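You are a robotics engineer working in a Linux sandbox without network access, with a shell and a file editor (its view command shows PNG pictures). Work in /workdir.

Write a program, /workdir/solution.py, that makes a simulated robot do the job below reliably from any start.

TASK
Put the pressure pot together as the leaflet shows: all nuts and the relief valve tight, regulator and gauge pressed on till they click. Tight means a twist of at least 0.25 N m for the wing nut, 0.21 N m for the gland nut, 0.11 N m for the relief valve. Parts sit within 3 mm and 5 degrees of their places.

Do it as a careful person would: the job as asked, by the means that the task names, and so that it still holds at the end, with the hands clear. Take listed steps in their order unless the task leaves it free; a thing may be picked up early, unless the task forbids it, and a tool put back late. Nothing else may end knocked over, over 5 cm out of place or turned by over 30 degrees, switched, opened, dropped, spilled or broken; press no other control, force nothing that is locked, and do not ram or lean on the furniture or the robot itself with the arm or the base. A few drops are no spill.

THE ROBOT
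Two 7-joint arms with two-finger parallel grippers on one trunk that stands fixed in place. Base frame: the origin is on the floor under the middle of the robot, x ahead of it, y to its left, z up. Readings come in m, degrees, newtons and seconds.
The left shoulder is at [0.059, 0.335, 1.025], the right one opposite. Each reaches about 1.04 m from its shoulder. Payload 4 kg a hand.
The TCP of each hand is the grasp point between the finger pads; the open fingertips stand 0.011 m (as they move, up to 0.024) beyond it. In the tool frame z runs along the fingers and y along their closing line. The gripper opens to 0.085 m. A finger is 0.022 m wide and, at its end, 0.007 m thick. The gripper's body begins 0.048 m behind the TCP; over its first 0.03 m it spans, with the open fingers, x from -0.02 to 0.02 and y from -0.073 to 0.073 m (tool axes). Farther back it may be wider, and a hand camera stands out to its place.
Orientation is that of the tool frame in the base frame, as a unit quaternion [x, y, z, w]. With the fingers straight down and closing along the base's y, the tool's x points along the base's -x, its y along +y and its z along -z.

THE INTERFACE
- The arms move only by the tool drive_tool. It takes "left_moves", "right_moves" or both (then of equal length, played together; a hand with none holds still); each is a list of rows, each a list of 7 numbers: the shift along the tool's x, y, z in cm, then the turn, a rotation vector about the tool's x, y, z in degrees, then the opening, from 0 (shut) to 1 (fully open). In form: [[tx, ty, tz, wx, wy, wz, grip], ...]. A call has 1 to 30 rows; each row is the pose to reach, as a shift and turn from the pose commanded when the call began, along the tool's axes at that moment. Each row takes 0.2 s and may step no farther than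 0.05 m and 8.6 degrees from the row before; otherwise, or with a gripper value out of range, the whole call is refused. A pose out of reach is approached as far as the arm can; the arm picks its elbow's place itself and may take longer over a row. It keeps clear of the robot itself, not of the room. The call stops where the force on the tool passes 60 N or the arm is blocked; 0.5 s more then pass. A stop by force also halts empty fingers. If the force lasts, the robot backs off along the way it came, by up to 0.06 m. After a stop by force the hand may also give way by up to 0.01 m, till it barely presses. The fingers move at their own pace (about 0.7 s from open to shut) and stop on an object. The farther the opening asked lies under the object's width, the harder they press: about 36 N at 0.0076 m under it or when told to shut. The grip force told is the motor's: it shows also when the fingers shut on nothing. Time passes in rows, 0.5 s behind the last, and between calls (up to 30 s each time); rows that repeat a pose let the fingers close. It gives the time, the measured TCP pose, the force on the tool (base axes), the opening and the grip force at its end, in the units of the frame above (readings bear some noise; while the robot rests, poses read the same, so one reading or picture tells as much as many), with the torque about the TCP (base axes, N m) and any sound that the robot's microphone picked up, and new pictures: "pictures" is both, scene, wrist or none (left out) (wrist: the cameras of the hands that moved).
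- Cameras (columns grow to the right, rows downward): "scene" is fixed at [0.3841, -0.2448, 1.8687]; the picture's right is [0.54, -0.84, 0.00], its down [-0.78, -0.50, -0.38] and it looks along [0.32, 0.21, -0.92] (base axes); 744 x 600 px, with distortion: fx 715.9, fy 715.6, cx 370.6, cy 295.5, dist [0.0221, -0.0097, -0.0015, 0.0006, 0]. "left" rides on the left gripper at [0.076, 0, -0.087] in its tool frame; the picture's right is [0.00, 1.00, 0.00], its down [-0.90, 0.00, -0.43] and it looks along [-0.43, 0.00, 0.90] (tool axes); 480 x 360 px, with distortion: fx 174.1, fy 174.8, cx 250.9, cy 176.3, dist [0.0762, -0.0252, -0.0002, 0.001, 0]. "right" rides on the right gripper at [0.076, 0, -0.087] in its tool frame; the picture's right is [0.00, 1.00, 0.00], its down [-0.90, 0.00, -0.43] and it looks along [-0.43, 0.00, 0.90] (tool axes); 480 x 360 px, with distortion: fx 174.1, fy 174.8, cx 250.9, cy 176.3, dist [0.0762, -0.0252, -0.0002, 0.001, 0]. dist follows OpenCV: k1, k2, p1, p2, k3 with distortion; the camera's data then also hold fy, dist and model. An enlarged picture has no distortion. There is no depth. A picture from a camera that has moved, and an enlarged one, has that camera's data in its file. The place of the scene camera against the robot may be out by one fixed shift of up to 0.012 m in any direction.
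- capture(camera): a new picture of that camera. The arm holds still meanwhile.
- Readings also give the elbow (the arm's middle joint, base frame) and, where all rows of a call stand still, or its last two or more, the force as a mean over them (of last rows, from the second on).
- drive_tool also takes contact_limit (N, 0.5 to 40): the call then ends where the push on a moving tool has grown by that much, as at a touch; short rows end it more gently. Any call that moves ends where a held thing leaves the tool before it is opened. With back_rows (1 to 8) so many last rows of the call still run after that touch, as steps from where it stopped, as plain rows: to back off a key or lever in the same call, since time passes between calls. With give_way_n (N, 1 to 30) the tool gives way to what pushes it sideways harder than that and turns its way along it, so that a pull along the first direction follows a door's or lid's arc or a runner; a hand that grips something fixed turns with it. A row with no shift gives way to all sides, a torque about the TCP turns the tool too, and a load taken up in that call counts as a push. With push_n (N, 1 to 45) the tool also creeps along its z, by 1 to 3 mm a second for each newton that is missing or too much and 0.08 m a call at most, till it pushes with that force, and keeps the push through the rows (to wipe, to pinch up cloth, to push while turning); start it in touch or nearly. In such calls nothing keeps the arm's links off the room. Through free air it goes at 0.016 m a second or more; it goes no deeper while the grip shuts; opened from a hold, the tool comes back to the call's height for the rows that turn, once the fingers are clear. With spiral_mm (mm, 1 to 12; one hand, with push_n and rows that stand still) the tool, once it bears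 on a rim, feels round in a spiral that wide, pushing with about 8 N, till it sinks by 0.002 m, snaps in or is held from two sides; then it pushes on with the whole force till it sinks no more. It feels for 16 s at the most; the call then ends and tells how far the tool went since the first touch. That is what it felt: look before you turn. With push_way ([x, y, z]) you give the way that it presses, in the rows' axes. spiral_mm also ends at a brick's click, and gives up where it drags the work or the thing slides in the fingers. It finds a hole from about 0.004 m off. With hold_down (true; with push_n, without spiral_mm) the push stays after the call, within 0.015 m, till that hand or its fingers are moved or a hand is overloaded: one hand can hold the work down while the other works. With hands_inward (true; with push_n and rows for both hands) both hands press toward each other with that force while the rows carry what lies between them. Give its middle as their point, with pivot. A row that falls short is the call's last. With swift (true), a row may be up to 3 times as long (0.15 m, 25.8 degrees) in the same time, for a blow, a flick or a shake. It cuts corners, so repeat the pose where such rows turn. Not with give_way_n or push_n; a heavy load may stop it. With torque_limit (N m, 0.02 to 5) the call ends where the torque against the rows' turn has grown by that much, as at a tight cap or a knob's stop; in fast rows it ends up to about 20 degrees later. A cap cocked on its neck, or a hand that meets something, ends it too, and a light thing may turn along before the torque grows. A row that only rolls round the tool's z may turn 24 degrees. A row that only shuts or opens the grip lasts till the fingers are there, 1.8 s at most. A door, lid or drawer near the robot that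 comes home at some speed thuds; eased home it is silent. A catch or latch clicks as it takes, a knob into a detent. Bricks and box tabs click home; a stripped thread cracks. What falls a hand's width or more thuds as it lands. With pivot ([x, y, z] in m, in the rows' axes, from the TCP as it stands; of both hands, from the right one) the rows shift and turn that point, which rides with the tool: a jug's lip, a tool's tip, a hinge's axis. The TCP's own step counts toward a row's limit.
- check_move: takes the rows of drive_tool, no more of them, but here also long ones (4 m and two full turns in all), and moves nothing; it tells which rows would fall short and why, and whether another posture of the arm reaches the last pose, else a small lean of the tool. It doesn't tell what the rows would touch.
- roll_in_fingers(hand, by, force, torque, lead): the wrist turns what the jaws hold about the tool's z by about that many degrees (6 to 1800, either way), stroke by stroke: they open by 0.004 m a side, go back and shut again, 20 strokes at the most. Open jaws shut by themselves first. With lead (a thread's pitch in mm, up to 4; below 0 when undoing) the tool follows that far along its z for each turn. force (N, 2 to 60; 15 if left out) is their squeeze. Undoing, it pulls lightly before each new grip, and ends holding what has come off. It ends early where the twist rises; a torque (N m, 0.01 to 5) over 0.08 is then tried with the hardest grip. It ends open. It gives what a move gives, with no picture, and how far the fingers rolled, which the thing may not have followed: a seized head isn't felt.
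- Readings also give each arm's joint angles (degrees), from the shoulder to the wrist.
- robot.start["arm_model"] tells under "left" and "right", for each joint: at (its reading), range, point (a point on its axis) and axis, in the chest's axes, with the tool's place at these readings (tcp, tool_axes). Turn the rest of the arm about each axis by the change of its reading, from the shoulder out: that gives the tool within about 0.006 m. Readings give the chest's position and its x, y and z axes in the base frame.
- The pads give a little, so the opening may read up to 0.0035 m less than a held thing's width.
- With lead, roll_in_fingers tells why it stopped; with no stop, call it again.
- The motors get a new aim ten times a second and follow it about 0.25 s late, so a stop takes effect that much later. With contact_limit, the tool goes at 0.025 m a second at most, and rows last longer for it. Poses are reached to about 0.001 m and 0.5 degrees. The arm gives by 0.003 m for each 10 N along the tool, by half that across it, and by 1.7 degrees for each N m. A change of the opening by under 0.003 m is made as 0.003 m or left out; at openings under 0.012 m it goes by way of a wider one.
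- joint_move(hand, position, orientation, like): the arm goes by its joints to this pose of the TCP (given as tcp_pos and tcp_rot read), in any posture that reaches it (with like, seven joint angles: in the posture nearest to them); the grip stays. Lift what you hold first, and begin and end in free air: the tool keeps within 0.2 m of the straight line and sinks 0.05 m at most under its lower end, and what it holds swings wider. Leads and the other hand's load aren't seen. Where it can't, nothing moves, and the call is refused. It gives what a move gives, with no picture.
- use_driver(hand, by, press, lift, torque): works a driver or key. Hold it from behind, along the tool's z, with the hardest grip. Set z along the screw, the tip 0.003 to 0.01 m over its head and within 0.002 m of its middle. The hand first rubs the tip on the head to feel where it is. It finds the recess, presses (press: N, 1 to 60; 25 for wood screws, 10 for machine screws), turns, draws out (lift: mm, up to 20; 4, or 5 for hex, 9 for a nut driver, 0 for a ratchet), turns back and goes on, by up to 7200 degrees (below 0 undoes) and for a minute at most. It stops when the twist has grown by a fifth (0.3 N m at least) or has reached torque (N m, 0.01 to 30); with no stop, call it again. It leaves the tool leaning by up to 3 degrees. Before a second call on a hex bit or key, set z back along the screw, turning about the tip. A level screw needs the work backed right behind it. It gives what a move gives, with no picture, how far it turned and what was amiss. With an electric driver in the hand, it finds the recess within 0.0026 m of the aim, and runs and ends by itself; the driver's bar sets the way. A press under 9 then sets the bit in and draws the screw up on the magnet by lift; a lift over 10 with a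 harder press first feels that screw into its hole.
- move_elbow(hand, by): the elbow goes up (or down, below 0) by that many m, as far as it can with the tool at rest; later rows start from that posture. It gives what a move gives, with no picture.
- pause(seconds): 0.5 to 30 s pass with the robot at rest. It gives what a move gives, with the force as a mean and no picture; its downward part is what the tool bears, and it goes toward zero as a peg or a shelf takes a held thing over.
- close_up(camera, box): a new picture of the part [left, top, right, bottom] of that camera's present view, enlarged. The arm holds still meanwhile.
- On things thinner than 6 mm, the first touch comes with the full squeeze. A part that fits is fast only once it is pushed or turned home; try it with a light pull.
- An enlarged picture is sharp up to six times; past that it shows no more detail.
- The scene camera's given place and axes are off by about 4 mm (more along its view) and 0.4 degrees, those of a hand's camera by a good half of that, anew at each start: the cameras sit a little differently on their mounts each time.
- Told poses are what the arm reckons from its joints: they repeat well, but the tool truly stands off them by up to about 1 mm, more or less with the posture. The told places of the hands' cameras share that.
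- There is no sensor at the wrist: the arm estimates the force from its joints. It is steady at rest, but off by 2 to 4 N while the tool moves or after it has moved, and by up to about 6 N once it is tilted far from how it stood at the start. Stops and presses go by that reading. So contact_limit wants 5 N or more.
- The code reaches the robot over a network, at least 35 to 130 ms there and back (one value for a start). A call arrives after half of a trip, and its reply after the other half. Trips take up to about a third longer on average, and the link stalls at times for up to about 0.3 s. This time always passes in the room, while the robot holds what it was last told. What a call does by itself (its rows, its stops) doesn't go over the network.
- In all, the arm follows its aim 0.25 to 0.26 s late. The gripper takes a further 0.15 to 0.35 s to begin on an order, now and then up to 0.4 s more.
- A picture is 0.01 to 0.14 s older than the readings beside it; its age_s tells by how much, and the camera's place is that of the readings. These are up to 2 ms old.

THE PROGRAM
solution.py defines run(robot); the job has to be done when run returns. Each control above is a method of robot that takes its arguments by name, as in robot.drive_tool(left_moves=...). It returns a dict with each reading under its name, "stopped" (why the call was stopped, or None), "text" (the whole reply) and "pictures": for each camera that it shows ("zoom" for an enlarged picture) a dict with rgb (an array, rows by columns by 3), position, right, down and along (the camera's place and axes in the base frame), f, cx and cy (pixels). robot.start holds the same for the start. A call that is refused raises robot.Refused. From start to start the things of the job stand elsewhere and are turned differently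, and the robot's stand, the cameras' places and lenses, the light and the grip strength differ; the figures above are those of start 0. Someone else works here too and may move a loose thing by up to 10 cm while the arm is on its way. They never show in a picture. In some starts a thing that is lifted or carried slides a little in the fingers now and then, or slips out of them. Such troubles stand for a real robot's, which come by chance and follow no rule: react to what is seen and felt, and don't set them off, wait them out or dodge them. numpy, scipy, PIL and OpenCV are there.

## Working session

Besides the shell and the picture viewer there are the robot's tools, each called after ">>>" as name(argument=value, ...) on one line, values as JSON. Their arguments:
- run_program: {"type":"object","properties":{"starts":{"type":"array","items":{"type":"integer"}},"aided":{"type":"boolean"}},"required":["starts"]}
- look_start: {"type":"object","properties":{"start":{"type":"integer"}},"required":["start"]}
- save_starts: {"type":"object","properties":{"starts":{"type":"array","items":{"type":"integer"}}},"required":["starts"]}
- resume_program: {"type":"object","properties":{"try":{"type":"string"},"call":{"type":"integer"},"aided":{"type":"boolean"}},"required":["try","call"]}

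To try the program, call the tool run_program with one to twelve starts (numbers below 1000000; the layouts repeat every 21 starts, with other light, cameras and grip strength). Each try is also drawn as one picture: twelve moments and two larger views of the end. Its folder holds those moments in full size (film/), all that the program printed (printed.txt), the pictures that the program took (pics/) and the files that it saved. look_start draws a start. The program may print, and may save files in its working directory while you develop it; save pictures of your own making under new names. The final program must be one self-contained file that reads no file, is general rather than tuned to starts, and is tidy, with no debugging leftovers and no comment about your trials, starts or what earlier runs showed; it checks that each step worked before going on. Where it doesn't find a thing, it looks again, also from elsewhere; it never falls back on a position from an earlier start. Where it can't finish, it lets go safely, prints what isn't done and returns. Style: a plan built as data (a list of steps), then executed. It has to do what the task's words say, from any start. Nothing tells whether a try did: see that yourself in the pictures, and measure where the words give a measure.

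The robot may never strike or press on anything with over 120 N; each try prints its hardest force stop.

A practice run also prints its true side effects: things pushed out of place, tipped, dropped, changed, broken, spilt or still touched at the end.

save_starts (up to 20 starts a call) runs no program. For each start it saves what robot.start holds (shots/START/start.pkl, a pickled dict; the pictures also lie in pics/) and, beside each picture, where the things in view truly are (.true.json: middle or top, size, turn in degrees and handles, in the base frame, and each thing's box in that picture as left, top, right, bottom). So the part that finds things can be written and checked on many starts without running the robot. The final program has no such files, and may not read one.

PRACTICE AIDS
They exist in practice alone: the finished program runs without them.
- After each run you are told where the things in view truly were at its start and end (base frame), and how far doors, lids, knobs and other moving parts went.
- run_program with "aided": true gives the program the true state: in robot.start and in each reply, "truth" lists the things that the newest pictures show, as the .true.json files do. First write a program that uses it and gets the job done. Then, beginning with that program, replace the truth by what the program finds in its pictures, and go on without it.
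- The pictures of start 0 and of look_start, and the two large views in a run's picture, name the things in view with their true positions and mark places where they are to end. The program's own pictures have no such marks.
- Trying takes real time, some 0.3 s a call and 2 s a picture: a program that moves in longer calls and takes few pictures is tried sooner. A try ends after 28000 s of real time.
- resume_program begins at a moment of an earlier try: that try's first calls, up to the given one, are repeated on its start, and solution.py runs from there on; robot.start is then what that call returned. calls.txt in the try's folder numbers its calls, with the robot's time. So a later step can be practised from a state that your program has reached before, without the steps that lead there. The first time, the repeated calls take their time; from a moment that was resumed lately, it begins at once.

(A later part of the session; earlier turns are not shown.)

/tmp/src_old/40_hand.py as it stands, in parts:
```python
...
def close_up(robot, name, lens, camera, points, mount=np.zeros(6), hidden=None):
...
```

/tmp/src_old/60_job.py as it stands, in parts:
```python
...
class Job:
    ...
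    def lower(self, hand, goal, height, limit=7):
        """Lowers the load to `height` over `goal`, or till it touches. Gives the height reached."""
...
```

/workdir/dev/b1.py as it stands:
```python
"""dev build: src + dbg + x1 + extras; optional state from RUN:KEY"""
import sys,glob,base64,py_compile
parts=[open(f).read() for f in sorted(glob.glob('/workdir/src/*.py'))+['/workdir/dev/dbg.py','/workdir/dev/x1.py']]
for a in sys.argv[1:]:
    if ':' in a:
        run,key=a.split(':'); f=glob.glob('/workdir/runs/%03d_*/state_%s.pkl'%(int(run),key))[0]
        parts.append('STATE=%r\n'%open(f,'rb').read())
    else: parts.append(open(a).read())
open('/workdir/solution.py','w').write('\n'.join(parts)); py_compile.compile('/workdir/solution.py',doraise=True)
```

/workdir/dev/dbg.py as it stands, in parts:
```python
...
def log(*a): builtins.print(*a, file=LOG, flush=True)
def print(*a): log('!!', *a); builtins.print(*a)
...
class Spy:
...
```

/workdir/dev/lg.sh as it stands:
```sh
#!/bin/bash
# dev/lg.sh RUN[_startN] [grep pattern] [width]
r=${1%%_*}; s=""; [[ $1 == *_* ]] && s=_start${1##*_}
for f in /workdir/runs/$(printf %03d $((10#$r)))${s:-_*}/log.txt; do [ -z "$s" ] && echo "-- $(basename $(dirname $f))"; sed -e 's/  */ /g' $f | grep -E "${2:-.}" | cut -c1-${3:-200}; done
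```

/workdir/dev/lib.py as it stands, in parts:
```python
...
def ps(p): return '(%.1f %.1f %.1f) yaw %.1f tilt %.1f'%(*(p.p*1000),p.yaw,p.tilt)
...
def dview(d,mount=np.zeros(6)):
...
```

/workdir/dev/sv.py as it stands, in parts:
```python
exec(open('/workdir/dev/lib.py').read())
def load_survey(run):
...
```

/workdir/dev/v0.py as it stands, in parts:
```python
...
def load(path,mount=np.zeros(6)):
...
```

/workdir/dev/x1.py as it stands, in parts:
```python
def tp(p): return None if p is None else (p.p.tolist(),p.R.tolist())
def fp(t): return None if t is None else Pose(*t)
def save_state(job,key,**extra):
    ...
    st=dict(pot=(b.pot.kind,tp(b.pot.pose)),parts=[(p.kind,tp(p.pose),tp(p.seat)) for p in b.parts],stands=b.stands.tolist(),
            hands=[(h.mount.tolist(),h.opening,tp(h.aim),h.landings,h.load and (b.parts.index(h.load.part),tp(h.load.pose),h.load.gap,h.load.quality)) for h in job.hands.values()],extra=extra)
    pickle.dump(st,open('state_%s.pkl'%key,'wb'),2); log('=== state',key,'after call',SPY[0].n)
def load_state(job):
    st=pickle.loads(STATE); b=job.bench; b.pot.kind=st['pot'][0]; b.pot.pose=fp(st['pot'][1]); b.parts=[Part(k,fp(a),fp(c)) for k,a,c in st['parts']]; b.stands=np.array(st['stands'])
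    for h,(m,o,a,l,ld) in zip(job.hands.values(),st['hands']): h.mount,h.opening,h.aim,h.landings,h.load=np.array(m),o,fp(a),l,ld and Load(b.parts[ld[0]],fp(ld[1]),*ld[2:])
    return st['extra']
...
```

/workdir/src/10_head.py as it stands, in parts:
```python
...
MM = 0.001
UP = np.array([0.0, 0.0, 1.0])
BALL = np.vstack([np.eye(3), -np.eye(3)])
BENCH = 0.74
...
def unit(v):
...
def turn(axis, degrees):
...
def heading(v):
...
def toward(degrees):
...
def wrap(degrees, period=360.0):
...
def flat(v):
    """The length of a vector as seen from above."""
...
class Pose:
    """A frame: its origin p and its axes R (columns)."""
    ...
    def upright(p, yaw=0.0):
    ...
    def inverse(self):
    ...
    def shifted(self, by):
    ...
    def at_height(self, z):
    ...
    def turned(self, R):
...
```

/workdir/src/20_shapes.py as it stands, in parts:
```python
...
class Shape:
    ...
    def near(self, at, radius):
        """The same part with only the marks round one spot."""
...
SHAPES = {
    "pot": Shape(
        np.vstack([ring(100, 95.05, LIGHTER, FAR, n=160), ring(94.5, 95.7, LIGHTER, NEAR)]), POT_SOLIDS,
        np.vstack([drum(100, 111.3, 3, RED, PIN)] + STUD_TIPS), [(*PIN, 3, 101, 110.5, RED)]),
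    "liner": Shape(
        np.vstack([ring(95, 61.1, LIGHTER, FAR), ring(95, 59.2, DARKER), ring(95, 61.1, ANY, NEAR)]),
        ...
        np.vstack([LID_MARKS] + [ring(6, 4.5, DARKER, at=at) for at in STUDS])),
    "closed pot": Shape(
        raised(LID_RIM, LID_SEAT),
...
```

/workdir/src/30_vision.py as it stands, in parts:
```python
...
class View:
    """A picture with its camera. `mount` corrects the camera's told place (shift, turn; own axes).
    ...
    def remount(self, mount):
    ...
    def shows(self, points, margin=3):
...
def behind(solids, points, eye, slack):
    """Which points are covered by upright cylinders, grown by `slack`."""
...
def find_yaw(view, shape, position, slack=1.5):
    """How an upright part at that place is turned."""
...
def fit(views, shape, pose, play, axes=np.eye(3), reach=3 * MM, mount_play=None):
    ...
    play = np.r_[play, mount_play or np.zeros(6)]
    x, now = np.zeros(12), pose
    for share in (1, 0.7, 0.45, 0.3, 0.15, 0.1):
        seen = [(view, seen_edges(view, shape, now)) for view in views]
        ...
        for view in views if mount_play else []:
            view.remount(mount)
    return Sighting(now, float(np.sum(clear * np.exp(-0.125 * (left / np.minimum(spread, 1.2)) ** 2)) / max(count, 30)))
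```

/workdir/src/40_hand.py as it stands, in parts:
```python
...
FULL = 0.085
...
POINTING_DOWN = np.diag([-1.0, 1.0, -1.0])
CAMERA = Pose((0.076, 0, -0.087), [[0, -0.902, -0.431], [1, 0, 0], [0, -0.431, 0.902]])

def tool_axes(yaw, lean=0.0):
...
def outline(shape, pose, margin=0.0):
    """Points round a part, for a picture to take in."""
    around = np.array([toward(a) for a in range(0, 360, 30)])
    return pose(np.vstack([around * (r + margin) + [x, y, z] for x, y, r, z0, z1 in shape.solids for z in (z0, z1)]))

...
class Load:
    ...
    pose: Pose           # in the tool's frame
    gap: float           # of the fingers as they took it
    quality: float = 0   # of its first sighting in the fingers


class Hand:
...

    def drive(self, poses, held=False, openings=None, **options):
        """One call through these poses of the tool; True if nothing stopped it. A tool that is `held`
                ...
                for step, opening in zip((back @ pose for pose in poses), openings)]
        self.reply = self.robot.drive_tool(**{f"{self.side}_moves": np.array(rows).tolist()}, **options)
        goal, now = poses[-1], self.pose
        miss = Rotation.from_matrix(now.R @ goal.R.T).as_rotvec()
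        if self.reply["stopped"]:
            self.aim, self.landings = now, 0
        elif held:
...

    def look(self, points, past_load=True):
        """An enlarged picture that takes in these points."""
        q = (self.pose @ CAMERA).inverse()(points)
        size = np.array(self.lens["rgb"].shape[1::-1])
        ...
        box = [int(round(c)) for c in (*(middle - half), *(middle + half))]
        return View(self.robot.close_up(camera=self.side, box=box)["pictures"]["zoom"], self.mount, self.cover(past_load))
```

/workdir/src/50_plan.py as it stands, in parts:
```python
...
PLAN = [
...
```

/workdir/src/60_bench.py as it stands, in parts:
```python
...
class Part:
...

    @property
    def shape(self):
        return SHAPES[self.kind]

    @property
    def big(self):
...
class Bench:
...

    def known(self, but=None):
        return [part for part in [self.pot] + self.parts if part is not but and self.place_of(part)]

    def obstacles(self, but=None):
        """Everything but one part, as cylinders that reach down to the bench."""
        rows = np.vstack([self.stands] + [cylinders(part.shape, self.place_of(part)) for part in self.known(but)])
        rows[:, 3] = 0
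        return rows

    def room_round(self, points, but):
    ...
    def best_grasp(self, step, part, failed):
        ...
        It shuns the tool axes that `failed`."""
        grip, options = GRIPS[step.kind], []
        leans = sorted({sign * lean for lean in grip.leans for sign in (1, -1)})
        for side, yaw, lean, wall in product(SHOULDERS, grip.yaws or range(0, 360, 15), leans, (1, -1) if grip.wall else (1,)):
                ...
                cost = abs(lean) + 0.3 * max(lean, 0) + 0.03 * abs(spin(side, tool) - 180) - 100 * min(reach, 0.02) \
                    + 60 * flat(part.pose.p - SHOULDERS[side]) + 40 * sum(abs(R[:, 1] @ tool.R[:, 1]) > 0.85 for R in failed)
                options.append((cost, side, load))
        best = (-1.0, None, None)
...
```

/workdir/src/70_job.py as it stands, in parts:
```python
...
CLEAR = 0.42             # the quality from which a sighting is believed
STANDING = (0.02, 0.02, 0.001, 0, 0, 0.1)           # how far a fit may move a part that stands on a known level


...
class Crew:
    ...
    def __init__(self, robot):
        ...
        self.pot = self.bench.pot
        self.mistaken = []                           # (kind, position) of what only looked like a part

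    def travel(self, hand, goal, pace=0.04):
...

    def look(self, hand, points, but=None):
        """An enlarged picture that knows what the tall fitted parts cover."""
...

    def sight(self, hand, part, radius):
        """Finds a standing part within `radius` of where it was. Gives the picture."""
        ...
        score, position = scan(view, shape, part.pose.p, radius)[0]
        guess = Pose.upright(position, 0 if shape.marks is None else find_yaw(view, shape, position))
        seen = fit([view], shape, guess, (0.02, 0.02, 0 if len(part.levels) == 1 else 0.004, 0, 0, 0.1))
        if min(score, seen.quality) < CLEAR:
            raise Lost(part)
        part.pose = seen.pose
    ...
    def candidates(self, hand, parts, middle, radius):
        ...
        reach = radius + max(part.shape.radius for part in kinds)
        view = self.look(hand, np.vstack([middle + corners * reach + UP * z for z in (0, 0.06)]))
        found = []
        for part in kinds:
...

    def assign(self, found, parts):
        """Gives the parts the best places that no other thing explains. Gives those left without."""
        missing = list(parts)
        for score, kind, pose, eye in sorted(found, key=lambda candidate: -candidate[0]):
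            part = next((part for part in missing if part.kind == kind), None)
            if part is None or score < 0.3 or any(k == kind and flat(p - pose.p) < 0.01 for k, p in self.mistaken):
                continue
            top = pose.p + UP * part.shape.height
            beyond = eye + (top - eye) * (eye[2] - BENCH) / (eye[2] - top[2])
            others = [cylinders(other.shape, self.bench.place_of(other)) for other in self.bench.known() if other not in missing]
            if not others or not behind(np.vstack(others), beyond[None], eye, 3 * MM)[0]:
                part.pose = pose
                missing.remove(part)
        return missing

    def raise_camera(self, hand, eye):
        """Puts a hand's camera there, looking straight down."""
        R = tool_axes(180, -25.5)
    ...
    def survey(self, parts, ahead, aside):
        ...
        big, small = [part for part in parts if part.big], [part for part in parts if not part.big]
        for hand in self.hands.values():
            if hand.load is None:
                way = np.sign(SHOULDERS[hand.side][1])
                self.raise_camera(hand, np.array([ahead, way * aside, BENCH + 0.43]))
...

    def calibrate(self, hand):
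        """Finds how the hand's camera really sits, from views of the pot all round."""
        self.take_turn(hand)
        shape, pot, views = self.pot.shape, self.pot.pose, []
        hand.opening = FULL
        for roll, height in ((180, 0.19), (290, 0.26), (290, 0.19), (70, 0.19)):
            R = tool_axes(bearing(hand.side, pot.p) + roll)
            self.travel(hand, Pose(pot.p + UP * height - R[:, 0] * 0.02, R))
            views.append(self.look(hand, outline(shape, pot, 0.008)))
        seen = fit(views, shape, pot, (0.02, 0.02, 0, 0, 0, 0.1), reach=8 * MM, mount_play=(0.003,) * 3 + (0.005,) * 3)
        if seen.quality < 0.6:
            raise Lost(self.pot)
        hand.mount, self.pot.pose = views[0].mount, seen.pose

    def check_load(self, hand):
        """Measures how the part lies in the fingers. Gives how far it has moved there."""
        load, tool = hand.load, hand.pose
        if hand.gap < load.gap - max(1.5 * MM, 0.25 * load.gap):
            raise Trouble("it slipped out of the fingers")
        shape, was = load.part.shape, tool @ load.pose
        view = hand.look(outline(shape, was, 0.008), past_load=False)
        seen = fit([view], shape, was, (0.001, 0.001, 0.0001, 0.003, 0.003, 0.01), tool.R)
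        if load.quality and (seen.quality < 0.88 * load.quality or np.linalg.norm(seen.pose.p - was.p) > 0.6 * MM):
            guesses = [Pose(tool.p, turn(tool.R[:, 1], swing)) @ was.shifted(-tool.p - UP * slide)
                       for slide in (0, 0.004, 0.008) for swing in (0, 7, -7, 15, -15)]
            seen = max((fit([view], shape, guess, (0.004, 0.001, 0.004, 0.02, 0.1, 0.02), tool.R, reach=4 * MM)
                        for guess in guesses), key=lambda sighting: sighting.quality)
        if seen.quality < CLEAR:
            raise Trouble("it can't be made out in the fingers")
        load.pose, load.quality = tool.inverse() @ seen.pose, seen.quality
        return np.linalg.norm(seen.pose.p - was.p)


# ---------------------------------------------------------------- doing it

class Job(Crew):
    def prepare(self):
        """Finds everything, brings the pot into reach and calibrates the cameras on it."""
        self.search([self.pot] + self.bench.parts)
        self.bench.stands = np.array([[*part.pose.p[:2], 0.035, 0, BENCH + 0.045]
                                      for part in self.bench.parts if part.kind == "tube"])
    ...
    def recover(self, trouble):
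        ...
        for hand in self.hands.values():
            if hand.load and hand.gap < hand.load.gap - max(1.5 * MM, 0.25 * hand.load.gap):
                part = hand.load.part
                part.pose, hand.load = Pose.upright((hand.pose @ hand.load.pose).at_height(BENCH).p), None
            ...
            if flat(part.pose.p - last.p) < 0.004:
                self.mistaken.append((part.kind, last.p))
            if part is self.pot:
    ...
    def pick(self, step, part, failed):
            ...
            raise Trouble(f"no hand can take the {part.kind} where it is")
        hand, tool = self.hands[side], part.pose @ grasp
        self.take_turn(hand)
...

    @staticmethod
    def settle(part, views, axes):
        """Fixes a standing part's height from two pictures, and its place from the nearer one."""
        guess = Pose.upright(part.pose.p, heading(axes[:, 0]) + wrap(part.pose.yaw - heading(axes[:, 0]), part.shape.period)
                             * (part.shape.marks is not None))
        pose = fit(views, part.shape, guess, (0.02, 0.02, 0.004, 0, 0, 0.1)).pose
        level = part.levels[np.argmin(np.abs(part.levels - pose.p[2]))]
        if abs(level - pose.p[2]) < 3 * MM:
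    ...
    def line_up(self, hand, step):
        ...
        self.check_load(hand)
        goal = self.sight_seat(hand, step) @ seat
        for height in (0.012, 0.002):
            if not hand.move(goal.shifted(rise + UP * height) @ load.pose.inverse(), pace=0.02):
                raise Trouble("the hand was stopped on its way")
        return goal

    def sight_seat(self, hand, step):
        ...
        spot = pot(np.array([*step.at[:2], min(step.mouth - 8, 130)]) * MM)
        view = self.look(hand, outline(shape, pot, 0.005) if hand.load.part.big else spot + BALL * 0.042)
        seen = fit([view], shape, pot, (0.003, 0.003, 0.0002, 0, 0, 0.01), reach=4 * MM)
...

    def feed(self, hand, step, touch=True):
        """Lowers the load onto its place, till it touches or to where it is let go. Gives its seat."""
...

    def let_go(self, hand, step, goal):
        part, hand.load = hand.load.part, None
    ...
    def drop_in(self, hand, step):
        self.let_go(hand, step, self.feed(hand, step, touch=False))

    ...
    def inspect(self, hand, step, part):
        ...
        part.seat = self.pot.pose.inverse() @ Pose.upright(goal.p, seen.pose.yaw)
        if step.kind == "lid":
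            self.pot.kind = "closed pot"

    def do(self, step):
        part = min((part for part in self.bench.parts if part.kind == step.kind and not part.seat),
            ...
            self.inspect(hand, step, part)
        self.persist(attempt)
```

View /tmp/a.png

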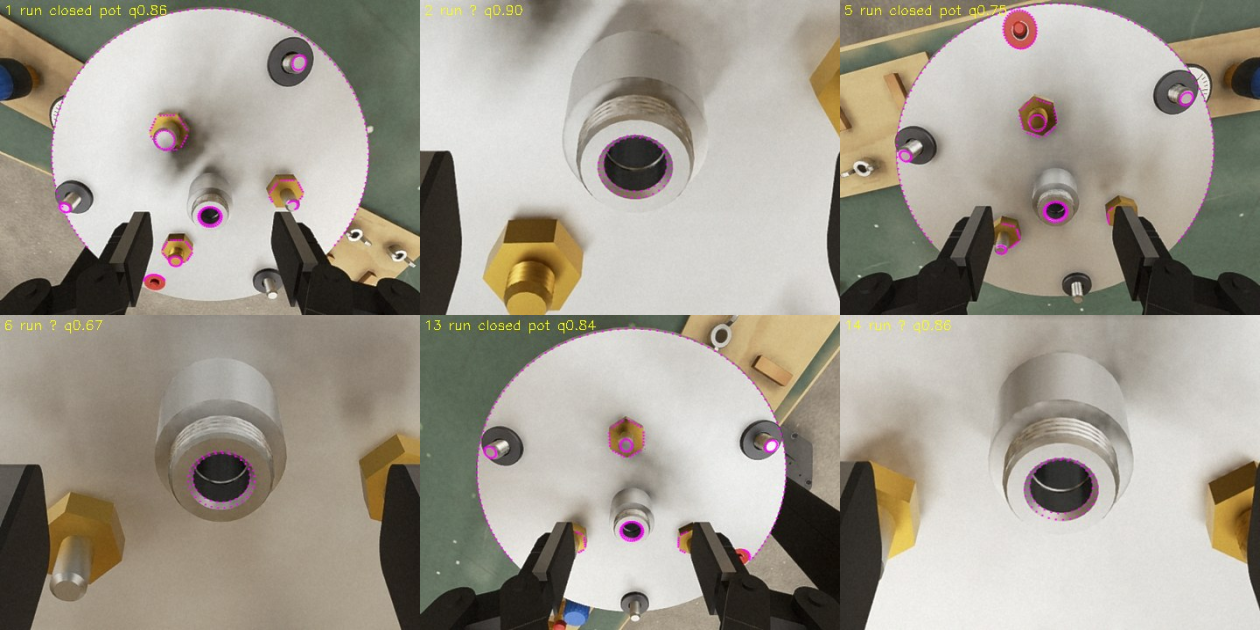

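```bash
cd /workdir; cat > /tmp/c.py <<'EOF'
exec(open('/workdir/dev/lib.py').read())
D=pickle.load(open('/workdir/runs/022_start8/data.pkl','rb'))
st=pickle.load(open('/workdir/runs/021_start8/state_6.pkl','rb'))
shape=SHAPES['closed pot']; pot=Pose(*st['pot'][1])
for si,side in enumerate(('left','right')):
    m0=np.array(st['hands'][si][0])
    W=[d for d in D if d['side']==side and d['kind']=='whole']; B=[d for d in D if d['side']==side and d['kind']=='boss']
    def report(m,p):
        out=[]
        for d in B:
            v=dview(d,m); s=fit([v],shape.near((0,0),14),p,(0.003,0.003,0.0001,0,0,0),reach=1.5*MM); out.append(s.pose.p[:2]*1000)
        out=np.array(out); print('  mount',np.round(m*1000,2),'boss',np.round(out.mean(0),2),'dev',np.round(np.linalg.norm(out-out.mean(0),axis=1),2))
    print(side); report(m0,pot)
    for sel in ([0,1,3,6],[0,2,3,7],[0,1,4,6],list(range(8))):
        V=[dview(W[i]) for i in sel]
        s=fit(V,shape,pot,(0.02,0.02,0.0003,0,0,0.1),reach=8*MM,mount_play=(0.003,)*3+(0.005,)*3); print(sel,ps(s.pose),round(s.quality,2)); report(V[0].mount,s.pose)
EOF
python3 /tmp/c.py
```

```text
left
  mount [ 0.9  -1.85  4.13  2.85 -0.93 -0.47] boss [595.63 -42.67] dev [0.5  0.49 0.57 0.48 0.24 0.38 0.27 0.57]
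[0, 1, 3, 6] (595.7 -42.7 740.1) yaw 0.0 tilt 0.0 0.76
  mount [ 0.29 -2.28  3.85  0.94  1.84  0.35] boss [595.61 -42.68] dev [0.2  0.16 0.27 0.29 0.19 0.3  0.05 0.41]
[0, 2, 3, 7] (595.5 -42.6 740.1) yaw 0.0 tilt 0.0 0.76
  mount [ 0.49 -1.87  3.88  3.11  0.34  0.15] boss [595.62 -42.68] dev [0.37 0.24 0.31 0.27 0.11 0.23 0.13 0.34]
[0, 1, 4, 6] (595.7 -42.7 740.1) yaw 0.0 tilt 0.0 0.77
  mount [ 0.31 -2.7   3.84 -1.79  1.34  0.22] boss [595.62 -42.67] dev [0.13 0.12 0.23 0.27 0.12 0.2  0.14 0.41]
[0, 1, 2, 3, 4, 5, 6, 7] (595.7 -42.8 740.1) yaw 0.0 tilt 0.0 0.75
  mount [ 0.22 -2.35  3.89 -0.16  1.78  0.54] boss [595.62 -42.68] dev [0.3  0.14 0.2  0.33 0.02 0.17 0.14 0.29]
right
  mount [-0.9   1.44 -1.42 -4.95  0.61  0.54] boss [595.82 -43.63] dev [0.35 0.55 0.58 0.18 0.39 0.18 0.47 0.16]
[0, 1, 3, 6] (595.7 -43.7 740.0) yaw -0.0 tilt 0.0 0.8
  mount [-1.28  2.03 -1.5  -1.92  1.74  0.74] boss [595.84 -43.62] dev [0.37 0.25 0.42 0.1  0.3  0.07 0.3  0.14]
[0, 2, 3, 7] (595.8 -43.7 740.0) yaw -0.1 tilt 0.0 0.78
  mount [-1.54  1.93 -1.54 -2.26  3.49  1.97] boss [595.84 -43.63] dev [0.31 0.22 0.37 0.08 0.3  0.08 0.24 0.14]
[0, 1, 4, 6] (595.8 -43.6 740.0) yaw -0.1 tilt 0.0 0.84
  mount [-1.21  1.73 -1.41 -3.18  0.75  0.54] boss [595.84 -43.63] dev [0.21 0.25 0.31 0.11 0.18 0.08 0.2  0.13]
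[0, 1, 2, 3, 4, 5, 6, 7] (595.8 -43.7 740.0) yaw -0.1 tilt 0.0 0.8
  mount [-1.5   1.84 -1.5  -2.94  2.94  1.57] boss [595.84 -43.63] dev [0.3  0.19 0.34 0.1  0.28 0.07 0.21 0.16]
```

```bash
cd /workdir; cat > /tmp/c.py <<'EOF'
exec(open('/workdir/dev/lib.py').read())
D=pickle.load(open('/workdir/runs/022_start8/data.pkl','rb'))
print({k:v for k,v in D[0]['pic'].items() if k!='rgb'})
for d in D[:32:1]:
    v=View(d['pic']); t=Pose(*d['tool']); print(d['side'],d['kind'],np.round((t.inverse()@v.told).p*1000,2), d['pic'].get('age_s'))
EOF
python3 /tmp/c.py | head -24; ls runs/022_start8/pics | head -5; cat runs/022_start8/pics/$(ls runs/022_start8/pics | grep json | head -1) | head -c 600
```

```text
{'position': array([ 0.6625, -0.0088,  0.9919]), 'right': array([ 0.4785, -0.878 , -0.0027]), 'down': array([-0.7915, -0.4326,  0.4317]), 'along': array([-0.3802, -0.2044, -0.902 ]), 'f': 297.6, 'cx': 239.5, 'cy': 209.9, 'age_s': 0.045}
right whole [ 75.27   0.96 -86.48] 0.045
right boss [ 75.26   1.41 -86.18] 0.033
right whole [ 74.78  -0.06 -86.62] 0.054
right boss [ 74.96   0.03 -86.72] 0.032
right whole [ 75.32  -0.86 -86.94] 0.035
right boss [ 75.34  -0.76 -86.84] 0.023
right whole [ 75.18  -1.19 -87.14] 0.032
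right boss [ 75.22  -0.99 -87.14] 0.03
right whole [ 75.53   0.81 -87.23] 0.024
right boss [ 75.62   0.86 -87.33] 0.055
right whole [ 76.76   0.12 -86.69] 0.04
right boss [ 76.81   0.03 -86.59] 0.038
right whole [ 76.74   0.57 -86.54] 0.054
right boss [ 76.69   0.66 -86.64] 0.042
right whole [ 76.47  -0.61 -86.74] 0.054
right boss [ 76.53  -0.74 -87.04] 0.029
left whole [ 75.49  -0.07 -87.3 ] 0.033
left boss [ 75.39   0.13 -87.  ] 0.031
left whole [ 75.69   0.28 -87.63] 0.029
left boss [ 75.69   0.28 -87.63] 0.04
left whole [ 75.79   0.26 -87.51] 0.03
left boss [ 75.86   0.38 -87.51] 0.041
left whole [ 75.46  -0.04 -87.42] 0.027
209_zoom.json
209_zoom.png
210_left.json
210_left.png
211_right.json
{"position": [0.6187, -0.0765, 1.0019], "right": [0.4979, -0.8672, 0.01], "down": [-0.7827, -0.4444, 0.4357], "along": [-0.3734, -0.2248, -0.9], "f": 1047.3, "cx": 233.7, "cy": 163.1, "age_s": 0.037}
```

```bash
cd /workdir; python3 - <<'EOF'
import re
def sub(path, old, new, count=1):
    s=open(path).read()
    assert s.count(old)>=1, (path, old[:60])
    open(path,'w').write(s.replace(old,new,count))
H='src/40_hand.py'; B='src/60_bench.py'; J='src/70_job.py'
sub(H,'''    gap: float           # of the fingers as they took it
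    quality: float = 0   # of its first sighting in the fingers
''','''    gap: float           # of the fingers as they took it
    origin: Pose = None  # where it stood
    quality: float = 0   # of its last sighting in the fingers
''')
sub(H,'''    def drive(self, poses,''','''    @property
    def lost_load(self):
        return self.load is not None and self.gap < self.load.gap - max(1.5 * MM, 0.25 * self.load.gap)

    def drive(self, poses,''')
sub(H,'''        self.reply = self.robot.drive_tool(**{f"{self.side}_moves": np.array(rows).tolist()}, **options)
''','''        try:
            self.reply = self.robot.drive_tool(**{f"{self.side}_moves": np.array(rows).tolist()}, **options)
        except self.robot.Refused as refusal:
            raise Trouble(f"a move was refused: {refusal}") from refusal
''')
sub(H,'''    def look(self, points, past_load=True):
        """An enlarged picture that takes in these points."""
''','''    def look(self, points, others, past_load=True):
        """An enlarged picture that takes in these points. `others` tests for what other things hide."""
''')
sub(H,'''        return View(self.robot.close_up(camera=self.side, box=box)["pictures"]["zoom"], self.mount, self.cover(past_load))
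''','''        self.reply = self.robot.close_up(camera=self.side, box=box)
        fingers = self.cover(past_load)
        return View(self.reply["pictures"]["zoom"], self.mount, lambda at, eye: fingers(at, eye) | others(at, eye))
''')
sub(B,'''    def known(self, but=None):
        return [part for part in [self.pot] + self.parts if part is not but and self.place_of(part)]

    def obstacles(self, but=None):
        """Everything but one part, as cylinders that reach down to the bench."""
        rows = np.vstack([self.stands] + [cylinders(part.shape, self.place_of(part)) for part in self.known(but)])
        rows[:, 3] = 0
        return rows
''','''    def solids(self, *but):
        """All things but these, as upright cylinders."""
        things = [part for part in [self.pot] + self.parts if part not in but and self.place_of(part)]
        return np.vstack([np.zeros((0, 5))] + [cylinders(part.shape, self.place_of(part)) for part in things])

    def obstacles(self, but=None):
        """Everything but one part, as cylinders that reach down to the bench."""
        return np.vstack([self.stands, self.solids(but)]) * [1, 1, 1, 0, 1]

    def cover(self, *but):
        """A test for what all things but these hide."""
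        solids = self.solids(*but)
        return lambda points, eye: behind(solids, points + 2.5 * MM * unit(eye - points), eye, 0.5 * MM)

    def viewer(self, part):
        """A test for the share of a part that shows to the camera of a tool."""
        hidden = self.cover(part)
        points = part.pose(AROUND * part.shape.radius + UP * part.shape.height / 2)
        return lambda tool: 1 - hidden(points, (tool @ CAMERA).p).mean()
''')
sub(H,'''    around = np.array([toward(a) for a in range(0, 360, 30)])
    return pose(np.vstack([around * (r''','''    return pose(np.vstack([AROUND * (r''')
sub(H,'''CAMERA = Pose(''','''AROUND = np.array([toward(a) for a in range(0, 360, 30)])
CAMERA = Pose(''')
sub(B,'''        grip, options = GRIPS[step.kind], []
        leans =''','''        grip, shows, options = GRIPS[step.kind], self.viewer(part), []
        leans =''')
sub(B,''' + 40 * sum(abs(R[:, 1] @ tool.R[:, 1]) > 0.85 for R in failed)
''',''' - 25 * shows(tool) \\
                    + 25 * sum((abs(along) > 0.85) + (along > 0.85) for along in (R[:, 1] @ tool.R[:, 1] for R in failed))
''')
sub(B,'''(abs(along) > 0.85) + (along > 0.85)''','''int(abs(along) > 0.85) + int(along > 0.85)''')
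sub(J,'''STANDING = (0.02, 0.02, 0.001, 0, 0, 0.1)           # how far a fit may move a part that stands on a known level
''','')
sub(J,'''        self.mistaken = []                           # (kind, position) of what only looked like a part
''','''        self.doubts = []                             # (kind, position) of what a closer look didn't bear out
''')
s=open(J).read()
a=s.index('    def look(self, hand, points, but=None):'); b=s.index('    def sight(self, hand, part, radius):')
s=s[:a]+'''    def look(self, hand, points, *subjects):
        """An enlarged picture of these things."""
        return hand.look(points, self.bench.cover(*subjects))

'''+s[b:]
s=s.replace('''for z in (0, 0.06)]))
''','''for z in (0, 0.06)]), *parts)
''')
a=s.index('    def assign(self'); b=s.index('    def raise_camera(')
s=s[:a]+'''    def assign(self, found, parts):
        """Gives the parts the best places that no other thing explains. Gives those left without."""
        def trust(candidate):
            score, kind, pose, _ = candidate
            return score * 0.55 ** sum(kind == k and flat(pose.p - p) < 0.01 for k, p in self.doubts)
        missing = list(parts)
        for _, kind, pose, eye in sorted((c for c in found if trust(c) > 0.3), key=trust, reverse=True):
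            part = next((part for part in missing if part.kind == kind), None)
            if part:
                top = pose.p + UP * part.shape.height
                beyond = eye + (top - eye) * (eye[2] - BENCH) / (eye[2] - top[2])
                if not behind(self.bench.solids(*missing), beyond[None], eye, 3 * MM)[0]:
                    part.pose = pose
                    missing.remove(part)
        return missing

'''+s[b:]
a=s.index('    def calibrate(self'); b=s.index('# ---------------------------------------------------------------- doing it')
s=s[:a]+'''    def calibrate(self, hand):
        """Finds how the hand's camera really sits, from views of the pot all round."""
        self.take_turn(hand)
        shape, views = self.pot.shape, []
        hand.opening = FULL
        for roll, height in ((180, 0.08), (275, 0.032), (180, 0.032), (85, 0.032)):
            tool = Pose(self.pot.pose.p + UP * (shape.height + height), tool_axes(bearing(hand.side, self.pot.pose.p) + roll))
            if views:
                hand.move(tool)
                views.append(self.look(hand, outline(shape, self.pot.pose, 0.005), self.pot))
            else:
                self.travel(hand, tool)
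                views.append(self.sight(hand, self.pot, 0.015))
        seen = fit(views, shape, self.pot.pose, (0.02, 0.02, 0, 0, 0, 0.1), reach=8 * MM, mount_play=(0.003,) * 3 + (0.005,) * 3)
        if seen.quality < 0.55:
            raise Lost(self.pot)
        hand.mount, self.pot.pose = views[0].mount, seen.pose

    def check_load(self, hand):
        """Measures how the part lies in the fingers."""
        load, shape = hand.load, hand.load.part.shape
        view = hand.look(outline(shape, hand.pose @ load.pose, 0.008), self.bench.cover(), past_load=False)
        if hand.lost_load:
            raise Trouble(f"the {load.part.kind} slipped out of the fingers")
        tool = hand.pose
        was = tool @ load.pose

        def best(guesses, play, **options):
            return max((fit([view], shape, guess, play, tool.R, **options) for guess in guesses), key=lambda seen: seen.quality)
        asides = (0,) if load.quality else (0, 1.2, -1.2)
        seen = best([was.shifted(tool.R[:, 1] * y * MM) for y in asides], (0.001, 0.002, 0.0001, 0.003, 0.003, 0.01))
        if seen.quality < 0.85 * (load.quality or 0.7) or load.quality and np.linalg.norm(seen.pose.p - was.p) > 0.7 * MM:
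            slid = best([Pose(tool.p, turn(tool.R[:, 1], swing)) @ was.shifted(-tool.p - UP * slide)
                         for slide in (0, 0.004, 0.008) for swing in (0, 7, -7, 15, -15)],
                        (0.004, 0.001, 0.004, 0.02, 0.1, 0.02), reach=4 * MM)
            seen = slid if slid.quality > seen.quality + 0.02 else seen
        if seen.quality < CLEAR:
            raise Trouble(f"the {load.part.kind} can't be made out in the fingers")
        load.pose, load.quality = tool.inverse() @ seen.pose, seen.quality


'''+s[b:]
s=s.replace('''        for hand in self.hands.values():
            self.persist(lambda: self.calibrate(hand))
''','''        self.calibrate_all()

    def calibrate_all(self):
        for hand in sorted(self.hands.values(), key=lambda hand: flat(hand.aim.p - self.pot.pose.p)):
            self.persist(lambda: self.calibrate(hand))
''')
s=s.replace('''            if hand.load and hand.gap < hand.load.gap - max(1.5 * MM, 0.25 * hand.load.gap):
''','''            if hand.lost_load:
''')
s=s.replace("self.mistaken.append((part.kind, last.p))","self.doubts.append((part.kind, last.p))")
a=s.index('        hand, tool = self.hands[side], part.pose @ grasp'); b=s.index('    @staticmethod\n    def settle')
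s=s[:a]+'''        hand, tool, shows = self.hands[side], part.pose @ grasp, self.bench.viewer(part)
        failed.append(tool.R)
        self.take_turn(hand)
        hand.opening = (grip.width + 2 * grip.room) * MM
        high = tool.at_height(self.bench.safe_height(tool, tool))
        rolls = [high.turned(turn(high.R[:, 2], roll)) for roll in (0, 45, -45, 90, -90, 135, -135, 180)]
        self.travel(hand, max(rolls, key=lambda tool: min(shows(tool), 0.9) * (spin_left(side, tool) > 0)))
        before, views = part.pose, [self.sight(hand, part, 0.015)]
        if flat(part.pose.p - before.p) > 0.008 or abs(wrap(part.pose.yaw - before.yaw)) > 10:
            failed.pop()
            raise Trouble(f"the {part.kind} stands differently now")
        if not np.allclose(hand.aim.R, high.R, atol=0.1):
            hand.move(high)
        hand.move((part.pose @ grasp).shifted(UP * max(0.02, part.shape.height - grip.tips * MM + 0.008)))
        if shows(hand.pose) > 0.7:
            views.append(self.sight(hand, part, 0.005))
        self.settle(part, views)
        tool = part.pose @ grasp
        hand.move(tool, contact_limit=8)
        if hand.pose.p[2] > tool.p[2] + 2.5 * MM:
            raise Trouble(f"the fingers met something beside the {part.kind}")
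        hand.set_fingers(0)
        if not max(grip.width - 4.5, 0.5) * MM < hand.gap < (grip.width + 2.5) * MM:
            hand.set_fingers((grip.width + 2 * grip.room) * MM)
            raise Trouble(f"the fingers didn't close on the {part.kind}")
        inside = hand.pose.inverse() @ part.pose
        inside.p[1] = grasp.inverse().p[1]
        hand.load, part.pose = Load(part, inside, hand.gap, part.pose), None
        if shows(hand.pose) > 0.7:
            self.check_load(hand)
        hand.shift(UP * 0.015, pace=0.01)
        return hand

'''+s[b:]
s=s.replace('''    def settle(part, views, axes):
        """Fixes a standing part's height from two pictures, and its place from the nearer one."""
        guess = Pose.upright(part.pose.p, heading(axes[:, 0]) + wrap(part.pose.yaw - heading(axes[:, 0]), part.shape.period)
                             * (part.shape.marks is not None))
        pose = fit(views, part.shape, guess, (0.02, 0.02, 0.004, 0, 0, 0.1)).pose
''','''    def settle(part, views):
        """Fixes a standing part's height from all pictures, and its place from the nearest one."""
        pose = fit(views, part.shape, part.pose, (0.02, 0.02, 0.004, 0, 0, 0.1)).pose
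''')
s=s.replace('''        guess = Pose.upright(position, 0 if shape.marks is None else find_yaw(view, shape, position))
        seen = fit([view], shape, guess, (0.02, 0.02, 0 if len(part.levels) == 1 else 0.004, 0, 0, 0.1))
        if min(score, seen.quality) < CLEAR:
''','''        turned = 0 if shape.marks is None else wrap(find_yaw(view, shape, position) - part.pose.yaw, shape.period)
        guess = Pose.upright(position, part.pose.yaw + turned)
        seen = fit([view], shape, guess, (0.02, 0.02, 0 if len(part.levels) == 1 else 0.004, 0, 0, 0.1))
        if score < 0.3 or seen.quality < CLEAR:
''')
s=s.replace("spot + BALL * 0.042)","spot + BALL * 0.042, self.pot)")
a=s.index('    def feed(self'); b=s.index('    def let_go(self')
s=s[:a]+'''    def lower(self, hand, goal, rise, short, beyond):
        """Lowers the load from `rise` over its goal to `short` over it, or by `beyond` more if it
        doesn't touch. Where it meets a rim, it tries a little aside. Gives the goal that worked."""
        load = hand.load
        for tries, offset in enumerate(np.array([(0, 0, 0), (0, 0, 0), (1, 0, 0), (-1, 0, 0), (0, 1, 0), (0, -1, 0)])):
            aim = goal.shifted(offset * 0.9 * MM)
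            if tries:
                hand.shift(UP * 0.008, pace=0.01)
                self.check_load(hand)
            for height in (0.012, 0.002):
                if not hand.move(aim.shifted(UP * (rise + height)) @ load.pose.inverse(), pace=0.02):
                    raise Trouble("the hand was stopped on its way")
            hand.move(aim.shifted(UP * (short - beyond)) @ load.pose.inverse(), contact_limit=7)
            if (hand.pose @ load.pose).p[2] - goal.p[2] < short + 1.7 * MM:
                return aim
        raise Trouble(f"the {load.part.kind} doesn't go on")

    def feed(self, hand, step, beyond=3 * MM):
        return self.lower(hand, self.line_up(hand, step), (step.mouth - step.at[2]) * MM, step.short * MM, beyond)

'''+s[b:]
s=s.replace('''        goal = self.sight_seat(hand, step) @ seat
        for height in (0.012, 0.002):
            if not hand.move(goal.shifted(rise + UP * height) @ load.pose.inverse(), pace=0.02):
                raise Trouble("the hand was stopped on its way")
        return goal
''','''        return self.sight_seat(hand, step) @ seat
''')
s=s.replace("self.feed(hand, step, touch=False)","self.feed(hand, step, beyond=0)")
s=s.replace('''        if step.kind == "lid":
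            self.pot.kind = "closed pot"

''','''
''')
s=s.replace('''        self.persist(attempt)
''','''        self.persist(attempt)
        if step.kind == "lid":
            self.pot.kind = "closed pot"
            self.calibrate_all()
''')
open(J,'w').write(s)
sub('src/30_vision.py','''    x, now = np.zeros(12), pose
''','''    x, now, mount0 = np.zeros(12), pose, views[0].mount
''')
sub('src/30_vision.py','view.remount(mount)\n    return Sighting','view.remount(mount0 + mount)\n    return Sighting')
sub('dev/x1.py','h.load.gap,h.load.quality)','h.load.gap,tp(h.load.origin),h.load.quality)')
sub('dev/x1.py','fp(ld[1]),*ld[2:])','fp(ld[1]),ld[2],fp(ld[3]),ld[4])')
EOF
cat > dev/t_a.py <<'EOF'

def run(robot):
    robot=Spy(robot); job=Job(robot)
    try:
        first=load_state(job)['next']; job.calibrate_all()
        for i,step in list(enumerate(PLAN))[first:]:
            job.do(step); save_state(job,i+1,next=i+1)
        for hand in job.hands.values(): job.park(hand)
        log('ALL DONE')
    except Exception:
        log('FAILED',traceback.format_exc()); builtins.print('FAILED')
EOF
python3 dev/b1.py 21:6 dev/t_a.py
```

```text
(no output)
```

>>> resume_program(try="021_start8", call=175, aided=true)

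```text
start 8: the program ran to its end; ended at 279 s after 6 calls; force stops 0; side effects: none; picture: runs/023_start8/film.png
truly, at the start (base frame, m): pressure pot middle [0.743, -0.023, 0.803], turned -87.0 degrees; pot liner middle [0.768, -0.204, 0.787], turned -87.0 degrees; lid gasket middle [0.787, -0.411, 0.754], turned -67.0 degrees; pot lid middle [0.747, 0.299, 0.757], turned -93.0 degrees; pick-up tube middle [0.579, 0.296, 0.824], turned -92.0 degrees; clamp washer middle [0.527, -0.168, 0.758], turned -88.0 degrees; clamp washer middle [0.529, -0.233, 0.758], turned -88.0 degrees; clamp washer middle [0.531, -0.298, 0.758], turned -88.0 degrees; wing nut middle [0.582, -0.166, 0.758], turned -88.0 degrees; wing nut middle [0.584, -0.231, 0.758], turned -88.0 degrees; wing nut middle [0.586, -0.296, 0.758], turned -88.0 degrees; gland nut middle [0.576, 0.233, 0.756], turned -92.0 degrees; relief valve middle [0.574, 0.181, 0.766], turned -92.0 degrees; air regulator middle [0.572, 0.132, 0.777], turned -92.0 degrees; air gauge middle [0.569, 0.066, 0.766], turned -92.0 degrees; fittings block middle [0.574, 0.176, 0.762], turned -92.0 degrees
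truly, at the end (base frame, m): pressure pot middle [0.595, -0.043, 0.803], turned -90.0 degrees; pot lid middle [0.596, -0.043, 0.861], turned -90.0 degrees; pick-up tube middle [0.579, 0.296, 0.824], turned -92.0 degrees; clamp washer middle [0.678, -0.042, 0.852], turned -87.0 degrees; clamp washer middle [0.553, 0.03, 0.852], turned -75.0 degrees; clamp washer middle [0.553, -0.114, 0.852], turned -58.0 degrees; wing nut middle [0.582, -0.166, 0.758], turned -88.0 degrees; wing nut middle [0.584, -0.231, 0.758], turned -88.0 degrees; wing nut middle [0.586, -0.296, 0.758], turned -88.0 degrees; gland nut middle [0.576, 0.233, 0.756], turned -92.0 degrees; relief valve middle [0.574, 0.181, 0.766], turned -92.0 degrees; air regulator middle [0.572, 0.132, 0.777], turned -92.0 degrees; air gauge middle [0.569, 0.066, 0.766], turned -92.0 degrees; nut board middle [0.557, -0.232, 0.748], turned -88.0 degrees; fittings block middle [0.574, 0.176, 0.762], turned -92.0 degrees
FAILED
```

```bash
cd /workdir; dev/lg.sh 23_8 . 170 | tail -8
```

```text
 ^^^^^^^^^
 File "solution.py", line 562, in pose
 return Pose(self.read("tcp_pos"), Rotation.from_quat(self.read("tcp_rot")).as_matrix())
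 ~~~~~~~~~^^^^^^^^^^^
 File "solution.py", line 558, in read
 return np.array(self.reply[f"{self.side}_{name}"])
 ~~~~~~~~~~^^^^^^^^^^^^^^^^^^^^^^^
KeyError: 'right_tcp_pos'
```

```bash
cd /workdir; cat > /tmp/c.py <<'EOF'
exec(open('/workdir/dev/lib.py').read())
for n in (0,1,2,8,13,30):
    s=pickle.load(open(f'/workdir/shots/{n}/start.pkl','rb'))
    for side in ('left','right'):
        t=Pose(s[side+'_tcp_pos'],Rotation.from_quat(s[side+'_tcp_rot']).as_matrix()); c=t.inverse()@View(s['pictures'][side]).told
        print(n,side,np.round(c.p*1000,2),np.round(c.R.ravel(),4))
EOF
python3 /tmp/c.py
```

```text
0 left [ 75.6  -0.1 -87.6] [ 0.0005 -0.9021 -0.4315  1.      0.0007 -0.0003  0.0006 -0.4315  0.9021]
0 right [ 74.8   0.7 -87. ] [ 0.0004 -0.9022 -0.4314  1.      0.0002  0.0007 -0.0006 -0.4314  0.9022]
1 left [ 75.7   0.1 -87.8] [-0.0007 -0.9028 -0.4301  1.     -0.0008  0.0002 -0.0005 -0.4301  0.9028]
1 right [ 74.43  -0.25 -86.95] [-0.0001 -0.9029 -0.4299  1.     -0.0006  0.0011 -0.0013 -0.4299  0.9029]
2 left [ 75.8   -0.38 -87.4 ] [ 0.0002 -0.9027 -0.4302  1.      0.0004 -0.0004  0.0005 -0.4302  0.9027]
2 right [ 74.7   -0.45 -86.8 ] [-0.0007 -0.9024 -0.431   1.     -0.001   0.0006 -0.001  -0.431   0.9024]
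8 left [ 75.9    0.35 -87.7 ] [-0.0012 -0.9026 -0.4305  1.     -0.     -0.0027  0.0024 -0.4305  0.9026]
8 right [ 75.13  -0.88 -87.05] [-0.0018 -0.9026 -0.4304  1.     -0.0006 -0.003   0.0024 -0.4304  0.9026]
13 left [ 75.8   0.2 -87.5] [ 0.0004 -0.9027 -0.4303  1.      0.0004  0.0003 -0.0001 -0.4303  0.9027]
13 right [ 76.2  -1.1 -86.8] [ 0.0014 -0.9022 -0.4314  1.      0.001   0.0011 -0.0005 -0.4314  0.9022]
30 left [ 75.52  -0.1  -87.85] [ 0.0004 -0.9035 -0.4285  1.      0.0007 -0.0007  0.0009 -0.4285  0.9035]
30 right [ 77.2   -0.05 -86.7 ] [ 0.0016 -0.9029 -0.4298  1.      0.0013  0.001  -0.0003 -0.4298  0.9029]
```

```bash
cd /workdir; cat > dev/t_cal.py <<'EOF'

def run(robot):
    robot=Spy(robot); job=Job(robot); load_state(job); data=[]
    def cam(hand):
        r=robot.close_up(camera=hand.side,box=[200,150,280,210]); return View(r['pictures']['zoom']).told, list(r.keys())
    def diff(tool,c):
        n=tool@CAMERA; return 'dp %s dr %s'%(np.round((c.p-n.p)*1000,2),np.round(Rotation.from_matrix(c.R@n.R.T).as_rotvec()*1000,1))
    hand=job.hands['right']; hand.opening=0.06; pot=job.pot.pose
    for p,roll,pace in ((pot.p+UP*0.19,180,0.035),(pot.p+UP*0.19,270,0.035),(pot.p+UP*0.17,270,0.035),((0.53,-0.3,0.92),180,0.035),((0.53,-0.3,0.80),180,0.035),((0.72,-0.3,0.92),180,0.035),((0.72,-0.3,0.80),90,0.035),((0.6,0.05,0.93),180,0.035)):
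        p=np.array(p); job.travel(hand,Pose(p,tool_axes(bearing('right',p)+roll)),pace)
        t0=hand.pose; c0,keys=cam(hand); hand.reply=robot.pause(seconds=0.5); t1=hand.pose; c1,_=cam(hand); hand.reply=robot.pause(seconds=1); t2=hand.pose; c2,_=cam(hand)
        log('XX at',ps(t0),'| first',diff(t0,c0),'| paused',diff(t1,c1),'| later',diff(t2,c2),'| moved',np.round(((t1@CAMERA).p-(t0@CAMERA).p)*1000,2),np.round(((t2@CAMERA).p-(t1@CAMERA).p)*1000,2))
    log('XX',keys)
EOF
python3 dev/b1.py 21:6 dev/t_cal.py
```

```text
(no output)
```

>>> resume_program(try="021_start8", call=175)

```text
start 8: the program ran to its end; ended at 331 s after 59 calls; force stops 0; side effects: none; picture: runs/024_start8/film.png
truly, at the start (base frame, m): pressure pot middle [0.743, -0.023, 0.803], turned -87.0 degrees; pot liner middle [0.768, -0.204, 0.787], turned -87.0 degrees; lid gasket middle [0.787, -0.411, 0.754], turned -67.0 degrees; pot lid middle [0.747, 0.299, 0.757], turned -93.0 degrees; pick-up tube middle [0.579, 0.296, 0.824], turned -92.0 degrees; clamp washer middle [0.527, -0.168, 0.758], turned -88.0 degrees; clamp washer middle [0.529, -0.233, 0.758], turned -88.0 degrees; clamp washer middle [0.531, -0.298, 0.758], turned -88.0 degrees; wing nut middle [0.582, -0.166, 0.758], turned -88.0 degrees; wing nut middle [0.584, -0.231, 0.758], turned -88.0 degrees; wing nut middle [0.586, -0.296, 0.758], turned -88.0 degrees; gland nut middle [0.576, 0.233, 0.756], turned -92.0 degrees; relief valve middle [0.574, 0.181, 0.766], turned -92.0 degrees; air regulator middle [0.572, 0.132, 0.777], turned -92.0 degrees; air gauge middle [0.569, 0.066, 0.766], turned -92.0 degrees; fittings block middle [0.574, 0.176, 0.762], turned -92.0 degrees
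truly, at the end (base frame, m): pressure pot middle [0.595, -0.043, 0.803], turned -90.0 degrees; pot lid middle [0.596, -0.043, 0.861], turned -90.0 degrees; pick-up tube middle [0.579, 0.296, 0.824], turned -92.0 degrees; clamp washer middle [0.678, -0.042, 0.852], turned -87.0 degrees; clamp washer middle [0.553, 0.03, 0.852], turned -75.0 degrees; clamp washer middle [0.553, -0.114, 0.852], turned -58.0 degrees; wing nut middle [0.582, -0.166, 0.758], turned -88.0 degrees; wing nut middle [0.584, -0.231, 0.758], turned -88.0 degrees; wing nut middle [0.586, -0.296, 0.758], turned -88.0 degrees; gland nut middle [0.576, 0.233, 0.756], turned -92.0 degrees; relief valve middle [0.574, 0.181, 0.766], turned -92.0 degrees; air regulator middle [0.572, 0.132, 0.777], turned -92.0 degrees; air gauge middle [0.569, 0.066, 0.766], turned -92.0 degrees; fittings block middle [0.574, 0.176, 0.762], turned -92.0 degrees; nut board middle [0.557, -0.232, 0.748], turned -88.0 degrees
```

```bash
cd /workdir; dev/lg.sh 24_8 XX 300
```

```text
XX at (595.5 -43.4 929.8) yaw 28.6 tilt 179.7 | first dp [-0.21 -1.4 -0.04] dr [-0.1 -1. -0.2] | paused dp [-0.18 -0.99 -0.23] dr [-2. 0.2 -0.2] | later dp [-0.18 -0.99 -0.23] dr [-2. 0.3 -0.1] | moved [-0.13 -0.41 0.38] [ 0. 0. -0.1]
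XX at (595.9 -43.7 929.8) yaw 118.7 tilt 179.9 | first dp [ 0.3 -1.5 -0.13] dr [-0.6 -1. -1.5] | paused dp [ 0.54 -1.24 0.02] dr [-0.3 1.4 -2.3] | later dp [ 0.64 -1.24 0.02] dr [-0.3 1.5 -2.3] | moved [-0.34 -0.16 -0.05] [-0.1 0. -0.1]
XX at (595.9 -43.6 910.5) yaw 118.5 tilt 179.9 | first dp [ 0.12 -1.2 -0.83] dr [-1.7 2.5 0.2] | paused dp [ 0.49 -1.26 -0.23] dr [-1.3 1.6 -0.9] | later dp [ 0.49 -1.26 -0.33] dr [-1.3 1.8 -0.9] | moved [-0.17 -0.44 -0.4 ] [0. 0. 0.]
XX at (530.1 -300.5 919.8) yaw 4.4 tilt 179.7 | first dp [-0.14 -1.04 -0.31] dr [-2.3 -1.8 -1.4] | paused dp [-0.17 -0.93 -0.46] dr [-2.5 -0.7 -1.4] | later dp [-0.17 -0.93 -0.36] dr [-2.5 -0.6 -1.4] | moved [ 0.03 -0.11 0.55] [ 0. 0. -0.1]
XX at (530.2 -300.0 800.5) yaw 4.4 tilt 179.9 | first dp [-0.07 -0.95 -0.49] dr [-1.8 -0.6 -1.1] | paused dp [ 0.23 -1.25 -0.19] dr [-1.9 -1.1 -1. ] | later dp [ 0.23 -1.25 -0.19] dr [-1.9 -1. -1. ] | moved [-0.4 0.3 0. ] [ 0. 0. -0.1]
XX at (719.9 -300.5 919.9) yaw 2.9 tilt 179.8 | first dp [-0.11 -1.05 -1.01] dr [-2.6 0.4 -1.3] | paused dp [-0.11 -1.05 -0.41] dr [-2.8 -1.1 -1.5] | later dp [-0.11 -1.05 -0.41] dr [-2.8 -1.1 -1.5] | moved [-0.1 -0.1 -0.4] [0. 0. 0.]
XX at (721.1 -299.6 802.2) yaw -87.3 tilt 179.9 | first dp [-0.72 -1. -2.91] dr [-3.3 4.3 0.4] | paused dp [ 0.23 -0.81 -0.3 ] dr [-3. -0.1 -1.1] | later dp [ 0.13 -0.81 -0.3 ] dr [-3. 0.1 -1.1] | moved [-0.65 -0.69 -2.51] [ 0. 0. -0.1]
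XX at (598.7 50.0 929.0) yaw 35.7 tilt 179.7 | first dp [ 0.29 -1.58 -0.35] dr [ 0.2 0.9 -3.4] | paused dp [-0.1 -1.33 -0.35] dr [-0.8 -1.7 -0.8] | later dp [-0.1 -1.33 -0.35] dr [-0.8 -1.6 -0.9] | moved [ 0.49 -0.75 0.1 ] [ 0. 0. -0.1]
XX ['stopped', 'text', '6.01 times; it has an f, cx and cy of its own', 'pictures']
```

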